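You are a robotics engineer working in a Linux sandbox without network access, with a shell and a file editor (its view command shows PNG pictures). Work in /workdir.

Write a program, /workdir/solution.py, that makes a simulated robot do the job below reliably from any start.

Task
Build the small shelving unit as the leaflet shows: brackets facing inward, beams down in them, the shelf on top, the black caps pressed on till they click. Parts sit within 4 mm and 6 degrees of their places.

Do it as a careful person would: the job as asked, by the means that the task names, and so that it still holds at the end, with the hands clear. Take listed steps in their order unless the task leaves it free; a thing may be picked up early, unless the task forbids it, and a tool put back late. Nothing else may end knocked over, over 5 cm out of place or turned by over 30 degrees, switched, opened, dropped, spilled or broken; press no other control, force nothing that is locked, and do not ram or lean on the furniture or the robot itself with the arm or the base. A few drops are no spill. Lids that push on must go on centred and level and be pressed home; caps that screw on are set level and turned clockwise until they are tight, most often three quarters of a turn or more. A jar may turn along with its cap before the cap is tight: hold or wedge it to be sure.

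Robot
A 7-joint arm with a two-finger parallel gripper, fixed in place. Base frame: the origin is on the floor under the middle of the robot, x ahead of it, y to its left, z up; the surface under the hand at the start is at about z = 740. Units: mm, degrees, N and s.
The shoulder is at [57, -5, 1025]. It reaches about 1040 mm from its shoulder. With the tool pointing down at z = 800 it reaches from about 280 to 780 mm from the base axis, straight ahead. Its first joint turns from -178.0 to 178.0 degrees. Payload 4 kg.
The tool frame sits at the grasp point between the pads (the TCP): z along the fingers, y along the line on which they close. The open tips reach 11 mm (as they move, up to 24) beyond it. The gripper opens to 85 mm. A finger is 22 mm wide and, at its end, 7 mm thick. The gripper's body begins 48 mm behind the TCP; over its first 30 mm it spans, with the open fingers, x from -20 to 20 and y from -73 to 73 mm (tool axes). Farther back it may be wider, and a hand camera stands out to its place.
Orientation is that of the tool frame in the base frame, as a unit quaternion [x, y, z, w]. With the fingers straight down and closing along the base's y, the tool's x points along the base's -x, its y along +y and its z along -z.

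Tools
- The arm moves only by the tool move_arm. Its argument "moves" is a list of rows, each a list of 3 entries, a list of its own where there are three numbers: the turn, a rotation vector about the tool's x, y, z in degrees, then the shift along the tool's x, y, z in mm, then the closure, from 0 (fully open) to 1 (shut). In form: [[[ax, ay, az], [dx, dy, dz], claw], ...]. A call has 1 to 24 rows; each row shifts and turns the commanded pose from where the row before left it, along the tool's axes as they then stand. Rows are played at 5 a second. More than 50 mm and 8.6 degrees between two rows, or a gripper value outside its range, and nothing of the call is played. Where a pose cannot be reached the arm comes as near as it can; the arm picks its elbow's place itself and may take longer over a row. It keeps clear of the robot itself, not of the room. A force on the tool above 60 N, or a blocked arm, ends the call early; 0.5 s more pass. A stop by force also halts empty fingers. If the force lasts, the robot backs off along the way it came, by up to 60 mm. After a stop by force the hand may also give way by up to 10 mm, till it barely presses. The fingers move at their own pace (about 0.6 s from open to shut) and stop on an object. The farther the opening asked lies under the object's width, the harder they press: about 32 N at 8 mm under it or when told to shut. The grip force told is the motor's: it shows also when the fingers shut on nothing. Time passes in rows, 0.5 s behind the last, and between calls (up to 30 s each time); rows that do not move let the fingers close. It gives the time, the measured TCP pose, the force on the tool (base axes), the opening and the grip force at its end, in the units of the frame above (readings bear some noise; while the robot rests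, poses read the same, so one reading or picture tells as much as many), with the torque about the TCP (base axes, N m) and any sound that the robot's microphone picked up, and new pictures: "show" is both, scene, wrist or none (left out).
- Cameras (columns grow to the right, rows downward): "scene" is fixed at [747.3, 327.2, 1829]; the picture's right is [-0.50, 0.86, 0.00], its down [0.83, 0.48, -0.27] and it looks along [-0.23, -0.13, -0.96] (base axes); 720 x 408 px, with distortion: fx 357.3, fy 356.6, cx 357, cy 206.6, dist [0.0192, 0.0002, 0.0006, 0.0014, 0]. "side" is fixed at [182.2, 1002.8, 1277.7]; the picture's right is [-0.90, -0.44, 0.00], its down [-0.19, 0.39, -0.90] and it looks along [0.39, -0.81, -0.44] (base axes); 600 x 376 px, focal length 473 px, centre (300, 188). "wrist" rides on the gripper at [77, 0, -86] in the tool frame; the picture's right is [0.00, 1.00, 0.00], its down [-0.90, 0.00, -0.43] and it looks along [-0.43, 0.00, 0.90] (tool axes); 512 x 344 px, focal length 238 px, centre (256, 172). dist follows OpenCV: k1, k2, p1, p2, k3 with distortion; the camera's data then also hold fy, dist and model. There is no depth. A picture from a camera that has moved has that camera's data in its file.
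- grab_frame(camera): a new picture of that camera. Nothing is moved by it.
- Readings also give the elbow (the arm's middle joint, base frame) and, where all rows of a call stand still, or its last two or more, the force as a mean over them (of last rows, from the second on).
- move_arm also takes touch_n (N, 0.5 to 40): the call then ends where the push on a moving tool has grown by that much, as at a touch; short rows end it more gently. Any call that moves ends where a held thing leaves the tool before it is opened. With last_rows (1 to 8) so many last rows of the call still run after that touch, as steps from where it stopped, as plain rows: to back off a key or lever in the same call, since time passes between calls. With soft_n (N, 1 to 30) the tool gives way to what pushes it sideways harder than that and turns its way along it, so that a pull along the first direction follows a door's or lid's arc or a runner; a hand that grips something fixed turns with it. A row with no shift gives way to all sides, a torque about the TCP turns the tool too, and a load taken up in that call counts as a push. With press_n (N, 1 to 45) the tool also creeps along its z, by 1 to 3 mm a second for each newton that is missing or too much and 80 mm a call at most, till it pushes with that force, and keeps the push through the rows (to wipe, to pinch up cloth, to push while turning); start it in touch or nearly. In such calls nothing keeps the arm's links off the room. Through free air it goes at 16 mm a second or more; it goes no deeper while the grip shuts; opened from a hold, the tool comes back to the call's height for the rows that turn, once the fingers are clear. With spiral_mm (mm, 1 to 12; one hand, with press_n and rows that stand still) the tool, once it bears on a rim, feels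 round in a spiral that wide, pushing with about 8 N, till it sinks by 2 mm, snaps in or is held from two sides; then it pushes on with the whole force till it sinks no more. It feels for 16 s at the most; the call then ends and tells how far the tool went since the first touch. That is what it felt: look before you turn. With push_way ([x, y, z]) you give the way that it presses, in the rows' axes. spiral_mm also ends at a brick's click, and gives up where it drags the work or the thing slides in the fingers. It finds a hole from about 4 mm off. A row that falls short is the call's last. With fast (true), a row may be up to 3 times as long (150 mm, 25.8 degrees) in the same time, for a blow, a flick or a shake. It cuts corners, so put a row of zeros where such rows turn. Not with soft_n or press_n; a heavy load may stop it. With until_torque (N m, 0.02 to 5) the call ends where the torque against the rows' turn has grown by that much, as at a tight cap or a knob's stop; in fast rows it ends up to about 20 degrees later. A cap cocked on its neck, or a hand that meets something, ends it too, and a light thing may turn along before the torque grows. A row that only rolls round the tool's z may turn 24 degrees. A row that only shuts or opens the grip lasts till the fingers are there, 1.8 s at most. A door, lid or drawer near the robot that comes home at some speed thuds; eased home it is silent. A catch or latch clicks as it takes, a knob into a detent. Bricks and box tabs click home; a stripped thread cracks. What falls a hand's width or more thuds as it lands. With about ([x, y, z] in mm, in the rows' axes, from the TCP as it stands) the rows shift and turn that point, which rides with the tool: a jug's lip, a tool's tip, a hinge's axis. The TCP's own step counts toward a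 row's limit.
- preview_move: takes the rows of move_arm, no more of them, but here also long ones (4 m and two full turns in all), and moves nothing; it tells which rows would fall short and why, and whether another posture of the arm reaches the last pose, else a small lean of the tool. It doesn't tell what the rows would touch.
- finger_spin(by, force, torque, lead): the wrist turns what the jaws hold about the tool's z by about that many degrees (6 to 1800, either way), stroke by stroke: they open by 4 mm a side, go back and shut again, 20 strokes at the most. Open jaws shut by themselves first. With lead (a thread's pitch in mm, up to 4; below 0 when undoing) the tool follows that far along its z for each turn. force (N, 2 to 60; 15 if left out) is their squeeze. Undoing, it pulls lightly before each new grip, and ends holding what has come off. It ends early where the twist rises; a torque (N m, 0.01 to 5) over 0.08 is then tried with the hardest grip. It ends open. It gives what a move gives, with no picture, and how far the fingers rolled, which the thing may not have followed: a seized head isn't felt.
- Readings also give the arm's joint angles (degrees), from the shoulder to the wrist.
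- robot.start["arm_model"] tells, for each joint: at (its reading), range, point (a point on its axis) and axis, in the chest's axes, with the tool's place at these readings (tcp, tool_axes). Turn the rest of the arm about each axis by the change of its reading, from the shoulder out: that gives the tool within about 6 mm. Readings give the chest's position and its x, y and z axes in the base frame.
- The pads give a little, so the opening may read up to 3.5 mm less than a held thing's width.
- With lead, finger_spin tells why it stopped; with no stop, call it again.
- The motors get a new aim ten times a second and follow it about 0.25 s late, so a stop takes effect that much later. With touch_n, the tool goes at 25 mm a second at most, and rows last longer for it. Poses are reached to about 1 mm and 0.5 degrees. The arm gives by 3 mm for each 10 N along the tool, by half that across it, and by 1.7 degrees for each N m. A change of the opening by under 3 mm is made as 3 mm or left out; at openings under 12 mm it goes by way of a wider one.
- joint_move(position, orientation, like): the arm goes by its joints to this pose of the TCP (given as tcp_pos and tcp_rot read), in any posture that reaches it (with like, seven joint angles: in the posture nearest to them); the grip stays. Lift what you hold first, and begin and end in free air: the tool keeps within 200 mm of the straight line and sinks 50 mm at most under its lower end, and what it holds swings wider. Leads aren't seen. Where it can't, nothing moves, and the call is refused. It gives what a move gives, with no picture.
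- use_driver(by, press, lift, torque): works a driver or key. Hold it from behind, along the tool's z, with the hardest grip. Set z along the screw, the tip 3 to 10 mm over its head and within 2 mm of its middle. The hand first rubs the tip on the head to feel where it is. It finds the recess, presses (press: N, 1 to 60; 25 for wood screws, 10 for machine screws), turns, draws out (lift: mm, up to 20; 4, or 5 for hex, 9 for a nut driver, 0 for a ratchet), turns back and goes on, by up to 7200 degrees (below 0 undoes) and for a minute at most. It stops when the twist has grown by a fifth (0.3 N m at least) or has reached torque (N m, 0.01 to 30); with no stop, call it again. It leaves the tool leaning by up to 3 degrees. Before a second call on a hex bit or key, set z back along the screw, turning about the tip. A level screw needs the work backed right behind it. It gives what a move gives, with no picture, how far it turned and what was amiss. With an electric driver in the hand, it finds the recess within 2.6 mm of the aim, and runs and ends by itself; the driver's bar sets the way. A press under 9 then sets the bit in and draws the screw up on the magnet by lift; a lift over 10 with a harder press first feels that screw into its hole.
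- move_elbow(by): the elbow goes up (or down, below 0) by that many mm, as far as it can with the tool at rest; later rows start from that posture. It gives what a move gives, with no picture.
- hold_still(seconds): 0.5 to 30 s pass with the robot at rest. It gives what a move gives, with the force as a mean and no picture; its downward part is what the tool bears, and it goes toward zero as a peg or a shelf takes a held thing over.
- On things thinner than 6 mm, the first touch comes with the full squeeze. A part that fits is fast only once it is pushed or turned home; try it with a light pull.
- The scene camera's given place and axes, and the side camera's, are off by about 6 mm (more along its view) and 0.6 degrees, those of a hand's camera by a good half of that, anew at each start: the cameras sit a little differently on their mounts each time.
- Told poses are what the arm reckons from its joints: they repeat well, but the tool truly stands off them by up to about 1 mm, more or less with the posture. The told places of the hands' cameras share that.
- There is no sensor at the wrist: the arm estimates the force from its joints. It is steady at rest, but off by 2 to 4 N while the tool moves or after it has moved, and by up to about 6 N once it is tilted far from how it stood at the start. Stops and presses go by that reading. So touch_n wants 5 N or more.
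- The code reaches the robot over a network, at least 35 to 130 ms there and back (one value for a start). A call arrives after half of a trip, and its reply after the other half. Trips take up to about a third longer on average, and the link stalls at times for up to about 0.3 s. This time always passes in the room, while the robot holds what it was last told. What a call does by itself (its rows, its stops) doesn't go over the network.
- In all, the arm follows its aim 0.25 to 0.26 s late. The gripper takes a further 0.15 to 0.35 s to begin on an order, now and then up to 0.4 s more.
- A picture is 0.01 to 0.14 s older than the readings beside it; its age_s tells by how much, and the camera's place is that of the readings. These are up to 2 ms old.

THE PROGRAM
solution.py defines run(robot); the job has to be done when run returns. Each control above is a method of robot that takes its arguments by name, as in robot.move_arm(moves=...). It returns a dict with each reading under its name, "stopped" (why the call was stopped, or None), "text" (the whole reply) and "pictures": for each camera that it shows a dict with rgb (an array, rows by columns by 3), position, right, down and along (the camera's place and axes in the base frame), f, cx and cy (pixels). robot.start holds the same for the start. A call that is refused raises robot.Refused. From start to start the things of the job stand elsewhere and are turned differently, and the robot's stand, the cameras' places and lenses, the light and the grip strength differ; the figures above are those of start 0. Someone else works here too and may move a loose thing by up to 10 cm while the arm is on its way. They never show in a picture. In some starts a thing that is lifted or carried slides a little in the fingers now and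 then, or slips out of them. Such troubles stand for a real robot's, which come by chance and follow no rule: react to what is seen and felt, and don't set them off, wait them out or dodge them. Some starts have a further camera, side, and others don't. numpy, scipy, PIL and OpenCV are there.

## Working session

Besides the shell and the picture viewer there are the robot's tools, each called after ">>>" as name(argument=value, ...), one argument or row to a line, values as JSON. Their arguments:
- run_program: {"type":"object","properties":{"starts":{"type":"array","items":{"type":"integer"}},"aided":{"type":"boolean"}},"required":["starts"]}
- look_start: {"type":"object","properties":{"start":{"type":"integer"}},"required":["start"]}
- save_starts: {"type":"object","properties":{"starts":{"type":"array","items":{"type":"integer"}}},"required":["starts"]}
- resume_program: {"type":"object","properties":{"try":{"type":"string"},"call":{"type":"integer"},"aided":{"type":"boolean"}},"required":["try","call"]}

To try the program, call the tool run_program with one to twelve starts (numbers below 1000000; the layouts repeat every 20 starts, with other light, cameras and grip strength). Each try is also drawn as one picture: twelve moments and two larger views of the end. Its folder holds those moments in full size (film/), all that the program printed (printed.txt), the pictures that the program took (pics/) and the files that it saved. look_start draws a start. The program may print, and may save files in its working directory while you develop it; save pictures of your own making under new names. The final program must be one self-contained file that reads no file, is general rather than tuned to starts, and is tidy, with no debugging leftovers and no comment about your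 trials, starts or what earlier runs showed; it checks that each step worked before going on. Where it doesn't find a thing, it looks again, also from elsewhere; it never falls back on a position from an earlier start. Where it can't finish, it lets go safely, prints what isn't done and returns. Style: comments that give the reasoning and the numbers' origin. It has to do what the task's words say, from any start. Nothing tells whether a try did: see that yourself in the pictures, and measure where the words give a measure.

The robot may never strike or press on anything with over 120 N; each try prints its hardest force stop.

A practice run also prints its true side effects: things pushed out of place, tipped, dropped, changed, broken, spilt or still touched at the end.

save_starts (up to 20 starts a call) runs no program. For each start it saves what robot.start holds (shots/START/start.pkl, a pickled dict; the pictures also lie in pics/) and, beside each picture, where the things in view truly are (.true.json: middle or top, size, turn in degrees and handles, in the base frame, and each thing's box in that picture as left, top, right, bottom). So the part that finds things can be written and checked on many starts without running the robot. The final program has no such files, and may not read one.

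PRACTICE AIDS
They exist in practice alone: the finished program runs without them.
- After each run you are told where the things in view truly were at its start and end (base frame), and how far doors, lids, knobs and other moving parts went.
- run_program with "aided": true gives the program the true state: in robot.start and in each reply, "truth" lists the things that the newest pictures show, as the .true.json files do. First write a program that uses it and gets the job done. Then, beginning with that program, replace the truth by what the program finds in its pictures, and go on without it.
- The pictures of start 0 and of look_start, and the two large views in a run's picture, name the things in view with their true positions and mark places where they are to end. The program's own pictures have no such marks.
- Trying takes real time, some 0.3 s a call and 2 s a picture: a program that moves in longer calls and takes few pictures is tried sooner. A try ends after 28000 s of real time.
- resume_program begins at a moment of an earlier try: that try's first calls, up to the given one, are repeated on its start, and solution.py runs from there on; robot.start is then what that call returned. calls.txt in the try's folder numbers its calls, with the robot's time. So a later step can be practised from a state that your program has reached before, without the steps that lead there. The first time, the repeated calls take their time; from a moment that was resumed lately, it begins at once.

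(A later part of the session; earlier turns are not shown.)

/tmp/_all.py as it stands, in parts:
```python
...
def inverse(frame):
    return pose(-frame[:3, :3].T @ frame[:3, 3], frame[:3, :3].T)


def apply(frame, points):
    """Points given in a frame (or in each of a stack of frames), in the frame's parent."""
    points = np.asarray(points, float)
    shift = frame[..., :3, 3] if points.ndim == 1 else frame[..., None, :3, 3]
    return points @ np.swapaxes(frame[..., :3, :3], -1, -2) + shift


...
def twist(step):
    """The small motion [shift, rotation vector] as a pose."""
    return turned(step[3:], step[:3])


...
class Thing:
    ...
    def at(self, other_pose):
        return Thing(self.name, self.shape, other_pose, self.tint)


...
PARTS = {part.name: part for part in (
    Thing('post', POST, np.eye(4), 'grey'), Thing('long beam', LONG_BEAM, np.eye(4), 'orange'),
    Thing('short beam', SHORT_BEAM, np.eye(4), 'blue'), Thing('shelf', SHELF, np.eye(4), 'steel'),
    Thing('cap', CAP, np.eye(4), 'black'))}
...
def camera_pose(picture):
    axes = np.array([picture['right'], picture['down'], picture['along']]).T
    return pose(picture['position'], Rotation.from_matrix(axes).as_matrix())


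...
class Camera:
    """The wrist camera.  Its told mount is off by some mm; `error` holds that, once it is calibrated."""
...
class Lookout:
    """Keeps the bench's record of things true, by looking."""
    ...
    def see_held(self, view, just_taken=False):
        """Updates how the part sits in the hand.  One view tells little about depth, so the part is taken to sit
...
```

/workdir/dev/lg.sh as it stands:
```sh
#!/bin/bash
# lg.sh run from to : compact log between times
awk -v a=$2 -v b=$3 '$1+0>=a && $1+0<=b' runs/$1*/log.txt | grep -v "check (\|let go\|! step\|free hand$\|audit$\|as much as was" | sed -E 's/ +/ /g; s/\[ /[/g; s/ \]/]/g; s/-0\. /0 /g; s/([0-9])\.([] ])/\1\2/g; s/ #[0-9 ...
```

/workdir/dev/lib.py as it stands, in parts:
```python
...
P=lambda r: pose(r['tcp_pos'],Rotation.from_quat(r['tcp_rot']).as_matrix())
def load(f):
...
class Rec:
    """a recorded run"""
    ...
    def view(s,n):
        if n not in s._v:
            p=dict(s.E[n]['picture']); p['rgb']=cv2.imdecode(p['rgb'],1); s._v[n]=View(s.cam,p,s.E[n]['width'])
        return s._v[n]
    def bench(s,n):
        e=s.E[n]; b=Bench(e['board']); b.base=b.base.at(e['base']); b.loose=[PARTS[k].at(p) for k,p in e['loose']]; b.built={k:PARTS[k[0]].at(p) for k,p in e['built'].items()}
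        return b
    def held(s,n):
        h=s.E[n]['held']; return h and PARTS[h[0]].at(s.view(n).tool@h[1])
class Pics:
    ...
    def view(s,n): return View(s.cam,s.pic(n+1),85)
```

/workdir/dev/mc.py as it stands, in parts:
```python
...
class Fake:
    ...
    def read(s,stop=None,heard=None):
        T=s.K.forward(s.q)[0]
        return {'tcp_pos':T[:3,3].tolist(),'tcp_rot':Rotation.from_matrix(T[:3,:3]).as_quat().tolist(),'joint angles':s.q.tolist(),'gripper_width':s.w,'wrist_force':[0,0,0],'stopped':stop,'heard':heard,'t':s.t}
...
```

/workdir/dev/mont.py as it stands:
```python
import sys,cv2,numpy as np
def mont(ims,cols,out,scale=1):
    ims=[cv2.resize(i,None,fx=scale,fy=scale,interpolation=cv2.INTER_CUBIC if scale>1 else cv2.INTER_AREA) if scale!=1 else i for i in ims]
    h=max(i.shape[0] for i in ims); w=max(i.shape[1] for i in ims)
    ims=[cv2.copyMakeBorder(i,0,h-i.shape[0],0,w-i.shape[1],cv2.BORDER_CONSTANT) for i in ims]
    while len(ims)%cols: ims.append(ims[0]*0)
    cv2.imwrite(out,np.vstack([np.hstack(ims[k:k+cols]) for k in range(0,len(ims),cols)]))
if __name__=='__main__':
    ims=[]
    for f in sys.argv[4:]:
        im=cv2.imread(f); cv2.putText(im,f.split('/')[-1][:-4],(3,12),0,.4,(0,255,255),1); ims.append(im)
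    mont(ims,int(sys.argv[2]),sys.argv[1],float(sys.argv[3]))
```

```bash
cd /workdir && dev/lg.sh 028_start303 0 9999 150 | grep -v "seat\|hollow" | sed -E 's/ w 2[45]\.[0-9]//; s/x\[[^]]*\] //' | awk '!(/ held /) || /\*|moved \[-?[2-9]/' | cut -c1-135 | head -120
```

```text
 962.5 v0 base [513.4 59.4 748.9] 0.0 cam [-2.03 4.97 -0.5 -0.08 0.08 0.21]
 989.7 v4 == cap 
 997.2 v6 inspect cap 0.95 [-109 163.2 8] z[0 0 1] | err [0.4 -0.4 -0.1] tilt 0 yaw 95.0
 997.2 v6 plan ('cap', 0) lean 0>0 c1.4 open+22/22 grip [0 0 18] 
1019.7 v7 confirm [0 0.1 0 0 0 -0.1] last view [56 75] | err [0.3 -0.3 -0.1] tilt 0 yaw 95.0
1063.3 v12 inspect cap 0.65 [-153.8 16.8 3.3] z[-0.39 -0.07 0.92] | err [0.7 -0.8 0.3] tilt 23 yaw 101.0
1063.3 v12 push [62 0 -0]
1083.5 v13 confirm [0 0 0 0 0.1 0.2] last view [17 33] | err [0.6 -0.8 0.2] tilt 23 yaw 101.0
1132.8 v17 == cap 
1142.1 v19 inspect cap 0.68 [-114.5 269.1 8] z[0 0 1] | err [0.9 -0.5 -0.1] tilt 0 yaw 150.0
1142.1 v19 plan ('cap', 0) lean 0>0 c1.4 open+22/22 grip [0 0 18] 
1146.4 v20 confirm [0.2 -0.6 0 0 0 0.1] last view [63 75] | err [1 0.2 -0.1] tilt 0 yaw 150.0
1202.9 v27 inspect cap 0.31 [9.9 201.3 26.5] z[0.01 -1 -0] | err [-0.7 10.7 14.4] tilt 90 yaw -90.0
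1202.9 v27 push [0 -62 0]
1207.3 v28 ! confirm the cap has moved
1273.4 v41 survey [('cap', 61, 429, -1), ('cap', -53, 352, 8), ('cap', -151, 17, 3), ('cap', 11, 191, 13)] missing {}
1273.4 v41 == cap 
1318.0 v46 inspect cap 0.69 [11.3 190.4 12.5] z[0 1 0] | err [0.7 -0.2 0.4] tilt 90 yaw -90.0
1318.0 v46 plan None lean 0>0 c2.2 open+22/22 grip [0 13.5 -5] [-92 240 12.5] z[0.5 0.87 0]
1324.7 v47 confirm [0.2 0 0.2 0 -0.1 -0] last view [48 69] | err [0.6 0 0.4] tilt 90 yaw -90.0
1353.4 v53 inspect cap 0.76 [-90.8 240.1 12.5] z[-0.5 -0.87 -0] | err [0.6 -0.5 0.4] tilt 90 yaw -120.0
1353.4 v53 plan None lean 0>0 c1.9 open+22/22 grip [0 -13.5 0] [-92 240 12.5] z[-1 0 -0]
1364.1 v54 confirm [-0.1 0 -0.2 0 -0.5 0] last view [59 69] | err [0.8 -0.3 0.4] tilt 90 yaw -120.0
1395.5 v61 inspect cap 0.81 [-93.6 238.9 12.5] z[-1 0.01 -0] | err [0.8 -0.7 0.4] tilt 90 yaw 180.0
1395.5 v61 plan None lean 29>60 c7.0 open+22/22 grip [0 -15.3 14.6] [-92 240 8] z[0 0 1]
1400.2 v62 confirm [0 0 0 0 0 -0] last view [63 75] | err [0.8 -0.7 0.4] tilt 90 yaw 180.0
1406.3 v63 held 0.83/0.89 moved [-2.2 0 1.7 0 0.1 0] | err [4.6 0.1 -1.1] tilt 90 yaw -91.0
1439.9 v67 inspect cap 0.88 [-92 239.6 8] z[0 0 1] | err [0.4 -1 -0.1] tilt 0 yaw 150.0
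1439.9 v67 plan ('cap', 0) lean 0>0 c1.4 open+22/22 grip [0 0 18] 
1460.2 v68 ! confirm the cap has moved
1573.5 v81 survey [('cap', 61, 429, -1), ('cap', -53, 352, 8), ('cap', -151, 17, 3), ('cap', -39, 160, 8)] missing {}
1573.5 v81 == cap 
1584.3 v83 inspect cap 0.89 [-39.2 160.1 8] z[0 0 1] | err [0.3 -0.5 -0.1] tilt 0 yaw 139.0
1584.3 v83 plan ('cap', 0) lean 15>14 c2.0 open+22/22 grip [5.3 0 19.8] 
1591.9 v84 confirm [0 -0.1 0 0 0 -0.1] last view [61 75] | err [0.3 -0.6 -0.1] tilt 0 yaw 139.0
1597.9 v85 held 0.55/0.66 moved [-2.1 0.6 1.1 0 0.1 0] | err [-1 -3.1 -0.8] tilt 0 yaw 139.0
1601.2 v86 held 0.44/0.84* moved [4.2 0 -6.9 0 4.4 -0] | err [4.1 2.7 4.2] tilt 0 yaw 139.0
1695.5 v103 == cap 
1704.8 v105 inspect cap 0.68 [-52.4 351.9 8] z[0 0 1] | err [1 -0.6 -0.1] tilt 0 yaw 71.0
1704.8 v105 plan ('cap', 1) lean 0>0 c1.7 open+22/22 grip [0 0 18] 
1711.1 v106 confirm [0.1 0 0 0 0 -0.1] last view [67 75] | err [0.9 -0.6 -0.1] tilt 0 yaw 71.0
1728.3 v110 press from z 935.9
1728.3 v110 pressed 0 z 935.9
1736.8 v110 press from z 950.2
1739.1 v110 robot: snap w 0.0
1740.7 v110 pressed 1 z 948.9
1743.8 v110 == cap 
1764.2 v112 inspect cap 0.70 [61.1 428.7 -1] z[0 0 1] | err [0.5 -0.9 -0.2] tilt 0 yaw -51.0
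1764.2 v112 plan ('cap', 0) lean 0>0 c1.9 open+22/22 grip [-5 0 18] 
1783.2 v113 confirm [0 0.2 0 0 0 0.1] last view [67 75] | err [0.6 -0.8 -0.2] tilt 0 yaw -51.0
1814.6 v117 press from z 936.2
1818.0 v117 robot: snap
1819.5 v117 pressed 1 z 935.1
1823.1 v117 == cap 
1843.7 v119 inspect cap 0.71 [-152.7 17.1 3.3] z[-0.39 -0.05 0.92] | err [0.7 -0.5 0.2] tilt 23 yaw 98.0
1843.7 v119 plan None lean 6>29 c3.4 open+22/22 grip [0 5.9 20.3] [-115 270 8] z[0 0 1]
1865.6 v120 confirm [0 -0.1 0 -0.1 0 0.1] last view [30 72] | err [0.6 -0.5 0.2] tilt 23 yaw 98.0
1904.2 v126 inspect cap 0.58 [-115.5 270.4 8] z[0 0 1] | err [0.9 -0.2 -0.1] tilt 0 yaw 1.0
1904.2 v126 plan ('cap', 2) lean 0>0 c2.0 open+22/22 grip [0 0 18] 
1909.0 v127 confirm [-0.1 -0.1 0 0 0 -0] last view [60 75] | err [0.8 -0.3 -0.1] tilt 0 yaw 1.0
1933.2 v131 press from z 935.6
1935.7 v131 robot: snap
1937.3 v131 pressed 1 z 934.0
1940.9 v131 == cap 
1949.2 v133 inspect cap 0.87 [-42.5 155.6 8] z[0 0 1] | err [0.9 -0.9 -0.1] tilt 0 yaw 139.0
1949.2 v133 plan ('cap', 3) lean 30>29 c4.4 open+22/22 grip [11.8 0 20.4] 
1956.8 v134 confirm [0.1 0 0 0 0 -0.1] last view [58 73] | err [0.8 -0.9 -0.1] tilt 0 yaw 139.0
1962.9 v135 held 0.65/0.71 moved [-2.2 0.6 1.7 0 0.1 0] | err [3.9 -2 -1.6] tilt 0 yaw 139.0
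1982.9 v138 press from z 945.1
1990.9 v138 pressed 0 z 935.7
1991.6 v138 robot: thud w 46.8
1999.4 v138 press from z 944.2
2006.4 v138 pressed 0 z 943.1
2010.3 v138 == cap 
2015.4 v140 ! inspect the cap is not where it was
2063.8 v149 survey [('cap', -70, -303, 14)] missing {}
2063.8 v149 == cap 
2084.6 v151 inspect cap 0.36 [-66.8 -304.5 20] z[0.54 -0.01 0.84] | err [2.7 -4.1 3] tilt 90 yaw -169.0
2084.6 v151 plan None lean 32>0 c2.2 open+22/22 grip [0 0 18] [-115 -450 -1] z[0 0 1]
2089.9 v152 ! confirm the cap has moved
2152.2 v161 survey [('cap', -66, -300, 18)] missing {}
2152.2 v161 == cap 
2166.4 v163 inspect cap 0.32 [-67.5 -296.2 21] z[0.54 0.16 0.83] | err [1.9 4.2 4] tilt 90 yaw -169.0
2166.4 v163 plan None lean 34>0 c2.2 open+22/22 grip [0 0 18] [-115 -450 -1] z[0 0 1]
2184.9 v164 confirm [0 0.1 -0.1 0.2 0.1 0.3] last view [27 75] | err [1.8 4.2 4] tilt 90 yaw -169.0
2195.4 v164 == cap 
2216.7 v167 inspect cap 0.37 [-66.8 -298 18.5] z[-0.21 0.98 0] | err [3.7 0.4 1.5] tilt 90 yaw -168.0
2216.7 v167 plan None lean 0>0 c1.6 open+22/22 grip [0 -13.5 0] [-115 -450 3.5] z[-0.87 0.5 -0]
2223.1 v168 confirm [0.1 0 -0.1 0 0.2 -0] last view [19 69] | err [3.8 0.3 1.5] tilt 90 yaw -168.0
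2229.5 v169 held 0.33/0.42* moved [-2.7 0 0.1 0 0 -0] | err [1.8 -4.9 -3.9] tilt 88 yaw -168.0
2232.9 v170 held 0.45/0.82* moved [5.6 0 -6.1 0 1.4 -0] | err [0.5 1.1 2.4] tilt 88 yaw -168.0
2285.1 v174 inspect cap 0.65 [-113.3 -452.1 3.5] z[-0.87 0.5 0] | err [0.2 -0.6 0.6] tilt 90 yaw -120.0
2285.1 v174 plan None lean 29>60 c6.3 open+22/22 grip [0 -15.3 14.6] [-115 -450 -1] z[0 0 1]
2301.1 v175 confirm [-0.1 0 0.1 0 -0.2 -0] last view [67 75] | err [0.1 -0.7 0.6] tilt 90 yaw -120.0
2307.1 v176 held 0.92 moved [-2.2 0 1.8 0 0.2 0] | err [4.3 -1.6 -1.2] tilt 90 yaw -119.0
2316.5 v178 held 0.44/0.75* moved [3.8 0 -1.8 0 -3.7 0] | err [-0.4 -0.5 -0.4] tilt 0 yaw -60.0
2342.2 v180 inspect cap 0.60 [-114.4 -449.8 -1] z[0 0 1] | err [0.1 -0.4 0.1] tilt 0 yaw -60.0
2342.2 v180 plan ('cap', 3) lean 0>0 c2.3 open+22/22 grip [0 0 18] 
2360.2 v181 confirm [0.1 0 0 0 0 0.2] last view [51 75] | err [0.1 -0.5 0.1] tilt 0 yaw -60.0
2389.1 v185 press from z 936.6
2391.6 v185 robot: snap
2393.2 v185 pressed 1 z 935.6
2425.7 v189 end cpu 94
```

```bash
cd /workdir/dev && cat > h6.py <<'E'
from lib import *
import types,re
def terr(e,name,T):
    tr=[t for t in e['truth'] or [] if t['name'].endswith(name) and t['name']!='shelving base']
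    if not tr: return None
    sh=PARTS[name].shape.corners; c=apply(T,(sh.min(0)+sh.max(0))/2)
    t=min(tr,key=lambda t:np.linalg.norm(c-t['centre'])); return c-t['centre']
def rec(run):
    d=glob.glob(f'/workdir/runs/{run}*')[0]; R=Rec.__new__(Rec); D=pickle.load(open(d+'/data.pkl','rb')); R.E=D['views']; R._v={}
    st=pickle.load(open('/workdir/shots/0/start.pkl','rb')); c=Camera(st['pictures']['wrist'],P(st))
    p=dict(R.E[0]['picture']); p['rgb']=cv2.imdecode(p['rgb'],1)
    R.cam=Camera(D['start']['pictures']['wrist'],P(D['start'])) if D['start'].get('pictures',{}).get('wrist') else Camera(p,camera_pose(p)@inverse(c.told_mount))
    R.cam.error=twist(np.array(re.search(r'cam \[(.*)\]',open(d+'/log.txt').read()).group(1).split(),float)); return R
res={}
for run in sys.argv[2:]:
    R=rec(run); pil=types.SimpleNamespace(held=None,grasp=None,bench=None); prev=None; rows=[]
    for n,e in enumerate(R.E):
        if not e['held']: prev=None; continue
        first=prev is None; prev=n
        if first: pil.held=PARTS[e['held'][0]].at(e['held'][1]); pil.grasp=e['held'][1]; k=0
        k+=1
        if k>3: continue
        pil.bench=R.bench(n); lk=Lookout(None,pil); v=R.view(n)
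        try: lk.see_held(v,just_taken=first)
        except Trouble as t: print(run,n,t); continue
        er=terr(e,pil.held.name,v.tool@pil.held.pose); R._v={}
        if er is not None: rows.append((n,k,pil.held.name,er))
    mid=np.median([r[3] for r in rows],0)
    for n,k,name,er in rows: res[run,n]=(k,name,er-mid)
pickle.dump(res,open(sys.argv[1],'wb'))
E
cat > h7.py <<'E'
import pickle,sys,glob,numpy as np
np.set_printoptions(precision=1,suppress=True)
for tag in sys.argv[1:]:
    r={}
    for f in glob.glob(f'/tmp/h_{tag}_*.pkl'): r.update(pickle.load(open(f,'rb')))
    print('==',tag)
    for name in ('post','long beam','short beam','shelf','cap'):
        e=np.array([np.linalg.norm(x[2]) for x in r.values() if x[1]==name and x[0]==3]); print(name,len(e),np.percentile(e,[50,90,100]),(e>2).sum())
    if tag==sys.argv[-1]: print([(k[0][4:],k[1],x[1],x[2].round(1).tolist()) for k,x in r.items() if x[0]==3 and np.linalg.norm(x[2])>2.2])
E
cat > hh.sh <<'E'
cd /workdir/dev
python3 h6.py /tmp/h_$1_a.pkl $(cd ../runs; ls -d 022_* 027_*) &
python3 h6.py /tmp/h_$1_b.pkl $(cd ../runs; ls -d 024_* 028_*); wait
E
time bash hh.sh old; python3 h7.py old
```

```text
== old
post 65 [0.6 1.1 1.5] 0
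long beam 44 [1.5 3.6 8.1] 15
short beam 45 [0.7 1.3 3.4] 2
shelf 18 [0.7 1.1 1.4] 0
cap 107 [1.1 2.6 6.5] 18
[('start303', 63, 'long beam', [-0.1, 0.2, -3.8]), ('start304', 71, 'long beam', [0.0, -0.4, -2.4]), ('start304', 149, 'cap', [1.0, 1.6, -2.7]), ('start305', 74, 'long beam', [-0.1, -0.4, -8.1]), ('start306', 20, 'cap', [-1.3, 0.8, -3.1]), ('start306', 203, 'cap', [-1.8, -0.2, -2.1]), ('start308', 56, 'long beam', [0.2, -0.8, -2.0]), ('start309', 61, 'long beam', [-0.9, -1.1, -2.6]), ('start309', 89, 'long beam', [-0.5, 0.3, -4.8]), ('start309', 214, 'cap', [0.5, 4.1, 2.8]), ('start320', 227, 'cap', [-1.3, -1.8, -2.0]), ('start303', 64, 'cap', [0.3, -1.2, -2.4]), ('start303', 86, 'cap', [-5.4, 0.6, 3.5]), ('start303', 136, 'cap', [-0.3, 4.1, -2.1]), ('start303', 170, 'cap', [-1.8, 1.4, 3.2]), ('start34', 115, 'long beam', [0.4, -1.3, 1.9]), ('start34', 145, 'short beam', [3.1, -0.1, -0.1]), ('start34', 178, 'cap', [0.7, -1.6, -1.9]), ('start34', 212, 'cap', [-0.5, 2.2, 1.1]), ('start38', 59, 'long beam', [0.0, -0.3, -4.6]), ('start38', 68, 'long beam', [-0.0, 0.0, -3.8]), ('start38', 141, 'cap', [0.0, -1.6, -3.0]), ('start42', 57, 'long beam', [-0.1, -0.0, -2.2]), ('start49', 73, 'long beam', [0.0, -0.0, -3.0]), ('start49', 128, 'cap', [-2.1, 1.8, -1.9]), ('start49', 144, 'cap', [-1.7, 0.9, -1.3]), ('start51', 86, 'short beam', [-0.2, -0.8, -3.3]), ('start51', 126, 'cap', [0.6, 0.2, -2.2]), ('start51', 133, 'cap', [-1.7, -0.9, -1.4]), ('start308', 82, 'long beam', [-0.2, -0.4, -2.6])]
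real	0m42.941s
user	1m12.696s
sys	0m0.867s
```

```bash
cd /workdir && awk '$1+0>=1083 && $1+0<=1110' runs/028_start303/log.txt | sed -E 's/ +/ /g' | cut -c1-200
```

```text
1083.5 #61 v13 confirm [ 0. -0. 0. -0. 0.1 0.2] last view [17. 33.] | err [ 0.6 -0.8 0.2] tilt 23 yaw 101.0
1088.5 #65 v13 robot: stopped in row 6: the force on the tool changed by as much as was aske None F [-3.0, -0.4, -0.3] w 0.0
1092.8 #67 v13 ! step practice
1092.8 #67 v13 free hand
1094.6 #68 v13 audit
```

```bash
cd /workdir; wc src/*; cat src/70_lookout.py
```

```text
   283   1881  13412 src/10_geometry.py
   221   1504  11566 src/20_arm.py
   295   2154  17374 src/30_sight.py
   219   1484  12426 src/40_pilot.py
   177   1295   9883 src/50_search.py
   318   2624  19920 src/60_plan.py
   250   1802  14531 src/70_lookout.py
   306   1893  16071 src/80_work.py
  2069  14637 115183 total
# ---------------------------------------------------------------- keeping track of things

HIGH = TABLE_HEIGHT + 245  # the hand passes 55 mm over the tallest thing there can be, a capped post
LOW = TABLE_HEIGHT + 65  # ... and over whatever lies flat


def outline(thing):
    """The corners of a thing's main box, in the room."""
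    return apply(thing.pose, thing.shape.corners[:8])


def worst_gap(shape, first, second):
    """How far a shape's corners lie apart between two poses, at the most."""
    return np.linalg.norm(apply(first, shape.corners[:8]) - apply(second, shape.corners[:8]), axis=1).max()


def hollowness(cap, side, view, others):
    """How deep a dark band a view shows across the cap's face toward `side` z; None if it shows too little of it.
    The open face's inner walls make one of over .35 (in the logarithm); a closed face has none over .16."""
    middle = apply(cap.pose, side * CAP_HEIGHT / 2 * Z)
    slant = unit(view.eye[:3, 3] - middle) @ cap.pose[:3, 2] * side
    steps = np.linspace(-10.5, 10.5, 43)
    grid = np.stack(np.broadcast_arrays(steps[:, None], steps, side * CAP_HEIGHT / 2), -1)
    points = apply(cap.pose, grid.reshape(-1, 3))
    pixels = view.pixels(points)
    shown = view.camera.free(view.sight, pixels) & ~others.hide(view.eye[:3, 3], points)
    if slant < .5 or shown.mean() < .9:
        return None
    patch = np.log(sample(view.rgb.mean(2, dtype=np.float32), pixels.reshape(43, 43, 2)) + 10)
    profiles = ndimage.gaussian_filter1d([patch[:, 9:-9].mean(1), patch[9:-9].mean(0)], .8)
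    brims = np.minimum(np.maximum.accumulate(profiles, 1), np.maximum.accumulate(profiles[:, ::-1], 1)[:, ::-1])
    return (brims - profiles).max(1).mean()


class Lookout:
    """Keeps the bench's record of things true, by looking."""

    # The board's thirds, and what lies around them: (x, y) of their middles.
    NEAR = [(0, -300), (0, 0), (0, 300)]
    FAR = [(220, -330), (220, -50), (-120, -460), (-120, 0), (-120, 420)]

    def __init__(self, robot, pilot):
        self.robot, self.pilot, self.bench = robot, pilot, pilot.bench
        self.viewpoints = collections.defaultdict(list)  # from where each zone has been looked at

    def get_bearings(self):
        """Finds the base from the board's rough place, calibrates the camera on the kit, and finds the parts."""
        pilot, bench = self.pilot, self.bench
        for yaw in (0, 60, -60, 120, -120):
            view = pilot.look(outline(bench.base), 330, without=[bench.base], floor=HIGH, yaws=[yaw])
            # The scene camera tells the place to some 20 mm; a fit finds home from about 10.
            base, share = max((fit(bench.base.at(shifted(bench.base.pose, (x, y, 0))), [view], None,
                                   trust([20, 20, 3, .3, .3, 5]), (9, 6, 4, 3))
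                               for x, y in itertools.product(range(-30, 31, 15), repeat=2)), key=lambda entry: entry[1])
            if share > .58:
                break
            bench.lay_out(find_board([self.robot.grab_frame(camera=name)['pictures'][name]
                                      for name in ('scene', 'wrist')])[0])
        else:
            raise Trouble('the base was not found')
        bench.lay_out(base.pose)
        views = [view]
        for yaws in ((-90, -120), (90, 120), (-30, -60), (30, 60)):
            views.append(pilot.look(outline(bench.base), 330, views, [bench.base], HIGH, yaws))
        bench.lay_out(calibrate(bench.base, views, bench.solids(bench.base))[0].pose)
        balance_colours(bench.base, views)
        # From far, a shift of the camera looks much like a turn.  Near views tell the two apart,
        # and the board's ends tell its heading to a tenth of a degree.
        middle, near = apply(bench.base.pose, 85 * Z), []
        for yaw in (120, 40, -40, -120):
            pilot.go(pose(middle, tool_axes(heading(middle) + yaw)))
            near.append(pilot.picture())
        views += self._overview(self.NEAR[::2])
        bench.lay_out(calibrate(Thing('kit', KIT, bench.base.pose), views + near, Solids(bench.loose))[0].pose)
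        self._search(views)

    def missing(self, name):
        """How many parts of this kind are not accounted for."""
        known = [thing for thing in self.bench.things() if thing.name == name]
        return sum(place[0] == name for place in PLACES) - len(known)

    def _overview(self, zones):
        """Three views of each zone, each time from new viewpoints."""
        views = []
        for zone in zones:
            points = apply(self.bench.board.pose, [(zone[0] + x, zone[1] + y, 20)
                                                   for x in (-180, -60, 60, 180) for y in (-150, 0, 150)])
            for _ in range(3):
                views.append(self.pilot.look(points, 380, self.viewpoints[zone][-4:], floor=HIGH))
                self.viewpoints[zone].append(types.SimpleNamespace(eye=views[-1].eye))
        return views

    def _search(self, views):
        for name in ('post', 'shelf', 'long beam', 'short beam', 'cap'):  # large ones first, as they hide the others
            if self.missing(name):
                find_parts(name, self.missing(name), views, self.bench)

    def survey(self, zones):
        """Looks for the parts whose whereabouts are not known."""
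        self._search(self._overview(zones))

    def inspect(self, part):
        """Takes a close look at a part from two sides and updates its pose.  Returns the views."""
        for _ in range(3):
            views, before = [], part.pose
            for _ in range(2):
                distance = {'cap': 150, 'short beam': 170}.get(part.name, 200)
                views.append(self.pilot.look(outline(part), distance, views, [part], LOW))
            longest = before[:3, np.argmax(np.diff(part.shape.boxes[0], axis=0))]
            found, score = best_fit(part, [before] + guesses(part.name, before[:3, 3], longest), views,
                                    self.bench.solids(part))
            if score < .3:
                self.bench.forget(part)
                find_parts(part.name, 1, views, self.bench)  # it may still be in these views
                raise Trouble(f'the {part.name} is not where it was')
            part.pose = found.pose
            if apart(before, part.pose)[0] < 12:  # else it may be partly out of these views
                break
        if part.name == 'cap':
            part.pose = part.pose @ turned(180 * X * (part.pose[:3, 2] @ before[:3, 2] < 0))  # till seen otherwise
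            self._tell_sides(part, views)
        return views

    def _tell_sides(self, cap, views):
        """A cap's outline is the same either way up, so its faces have to tell where it is open."""
        others, vote = self.bench.solids(cap), 0
        for side in (1, -1, 1, 0):
            seen = [(face, hollowness(cap, face, view, others)) for view in views for face in (1, -1)]
            vote = sum(face * np.clip(value - .26, -.2, .2) for face, value in seen if value is not None)
            if abs(vote) > .15 or not side:
                break
            outward = cap.pose[:3, 2] * (np.sign(cap.pose[2, 2]) if abs(cap.pose[2, 2]) > .4 else side)
            views.append(self.pilot.look(outline(cap), 150, views, [cap], LOW, facing=unit(outward + .3 * Z)))
        if vote > 0:
            cap.pose = cap.pose @ turned(180 * X)

    def confirm(self, part, views):
        """Refines a part's pose with a last, near view; trouble if that does not show it there any more."""
        others = self.bench.solids(part)
        found = fit(part, views, others, trust([3, 3, 3, 4, 4, 4]), FINE, resting=True)[0]
        borne_out, shown = Edges(views[-1], found, 2, others).support().sum(1)
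        if shown > 15 and borne_out < .2 * shown:
            self.bench.forget(part)
            raise Trouble(f'the {part.name} has moved')
        flat, tilt = levelled(found.pose)
        part.pose = landed(part, flat, others) if tilt < 3 and levelled(part.pose)[1] < .5 else found.pose

    def see_held(self, view, just_taken=False):
        """Updates how the part sits in the hand.  One view tells little about depth, so the part is taken to sit
        as before, or to have slid straight down; other ways are tried only if these fit badly."""
        pilot, held, others = self.pilot, self.pilot.held, self.bench.solids()
        down = unit(view.tool[2, :3] * [-1, 0, -1])
        plumb = pose(axes=np.c_[np.cross(Y, down), Y, down])  # the tool's frame, turned between the pads to z down
        before = inverse(plumb) @ pilot.grasp
        room = max(headroom(held, view.tool @ pilot.grasp, others), 0)

        def tried(shift, turn, leeway):
            """(Score, pose, motion between the pads) of a fit from that motion, with that leeway in it."""
            start = view.tool @ plumb @ turned(turn * Y, shift) @ before
            prior = trust([*leeway[:3], .15, leeway[3], .2], inverse(before))
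            found, share = fit(Thing(held.name, held.shape, start), [view], others, prior, FINE)  # no tint in the shade
            now = inverse(view.tool) @ found.pose
            motion = difference(np.eye(4), inverse(plumb) @ now @ inverse(before)) * [1, 1, 1, 0, 1, 0]
            sunk = (view.tool @ (pilot.grasp - now))[2, 3] > room + 2.5
            return 0 if sunk else share - min(.008 * np.linalg.norm(motion), .1), now, motion

        def best(entries):
            return max(entries, key=lambda entry: entry[0])

        if just_taken:  # it still lies where it did, which this view may show up to 3 mm from where it was thought
            found = best([tried((along, side, 0), 0, (.8, .4, .6, .5))
                          for along in (0, -1.5, 1.5, -3, 3) for side in (0, -.6, .6, -1.2, 1.2)])
            if found[0] < .55:
                other = best([tried(along * X, 0, (2, .4, .6, .5)) for along in range(-44, 45, 4)])
                found = other if other[0] > found[0] + .1 else found
            steady = None
        else:
            steady = best([tried(side * Y, 0, (.25, .3, .25, .15)) for side in (0, -.5, .5)])
            slid = [tried(sink * Z, 0, (.25, .3, 4, .15)) for sink in range(0, 37, 3)]
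            found = best([steady] + [entry for entry in slid if entry[2][2] > 1.5])
            if found[0] < .45:
                along = before[:3, np.argmax(np.diff(held.shape.boxes[0], axis=0))] * [1, 0, 1]
                shifts = [(across, 0, sink) for across in (-6, 0, 6) for sink in range(-4, 41, 6)]
                starts = [*itertools.product(shifts, (-24, -12, -5, 0, 5, 12, 24)),
                          *((along * slide, 0) for slide in range(-45, 46, 5))]
                other = best([tried(shift, turn, (2, .3, 3, 5)) for shift, turn in starts])
                found = other if other[0] > found[0] + .15 else found
            if found[0] < .15:
                raise Trouble(f'the {held.name} does not show in the hand')
        held.pose = found[1]
        pilot.grasp = plumb @ twist(found[2] * (np.eye(6)[1] if found is steady else 1)) @ before

    def seat(self, place, view):
        """A place's true pose, from what the view shows of the base or of the posts that are to carry the part."""
        bench, held = self.bench, self.pilot.held

        def refit(thing, prior):
            others = Solids(bench.things(thing) + ([held.at(view.tool @ held.pose)] if held else []))
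            return fit(thing, [view], others, prior, FINE)[0].pose

        if place[0] == 'post':
            foot = PLACES[place][:3, 3] * [1, 1, 0]
            socket = refit(Thing('socket', SOCKET, bench.base.pose @ pose(foot)), trust([1, 1, .4, .1, .1, .3]))
            return socket @ pose(-foot) @ PLACES[place]
        nominal = bench.base.pose @ PLACES[place]
        reach = PARTS[place[0]].shape.boxes[0, 1, :2] + POST_WIDTH
        planned, seen = [], []
        for n in range(4):
            point = apply(inverse(nominal) @ bench.base.pose @ PLACES['post', n], 0 * Z)
            if (abs(point[:2]) < reach).all():  # a post has play in its socket, and sways about its foot
                post = refit(bench.built['post', n], trust([1, 1, .5, .6, .6, 2], pose(-POST_LENGTH / 2 * Z)))
                planned.append(point[0] + 1j * point[1])
                seen.append(apply(inverse(nominal) @ post, -point[2] * Z)[:2] @ [1, 1j])
        planned, seen = np.array(planned), np.array(seen)
        turn = np.angle(((seen - seen.mean()) * planned.conj()).sum(), deg=True) if len(seen) > 1 else 0
        return nominal @ turned(turn * Z, (seen.mean().real, seen.mean().imag, 0))

    def in_place(self, place, at):
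        """Whether a part at this pose sits in its place, to three quarters of the 4 mm and 6 degrees allowed."""
        nominal = self.bench.base.pose @ PLACES[place]
        gaps = [apart(nominal @ symmetry, at) for symmetry in SYMMETRIES[place[0]]]
        # A cap is too small for its tilt to be seen that well; its click has told that it sits square.
        return any(distance < 3 and (angle < 4.5 or place[0] == 'cap') for distance, angle in gaps)

    def check(self, place, views):
        """Whether a part sits in its place; if not, it no longer counts as built.
        Seated parts have over half of their edges borne out; with less, the part is inspected."""
        part = self.bench.built[place]
        found, share = fit(part, views, self.bench.solids(part), trust([2, 2, 2, 2, 2, 2]), (6, 4, 2.5, 2))
        if share < .55 or not self.in_place(place, found.pose):
            with contextlib.suppress(Trouble):
                self.inspect(part)
            if place in self.bench.built and not self.in_place(place, part.pose):
                self.bench.unbuild(place)
        return place in self.bench.built

    def audit(self, kinds):
        """Checks the built parts of these kinds, in views from around the unit."""
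        places, views = [place for place in self.bench.built if place[0] in kinds], []
        points = apply(self.bench.base.pose, [(x * (SOCKET_X + 12), y * (SOCKET_Y + 12), z)
                                              for x, y in CORNERS for z in (115, 175)])
        for side in (X, Y, -X, -Y) if places else ():
            with contextlib.suppress(NoWay):
                views.append(self.pilot.look(points, 260, views, self.bench.built.values(), HIGH,
                                             facing=unit(side + .6 * Z)))
        for place in places:
            if not self.check(place, views):
                print(f'A {place[0]} is not in its place.')
```

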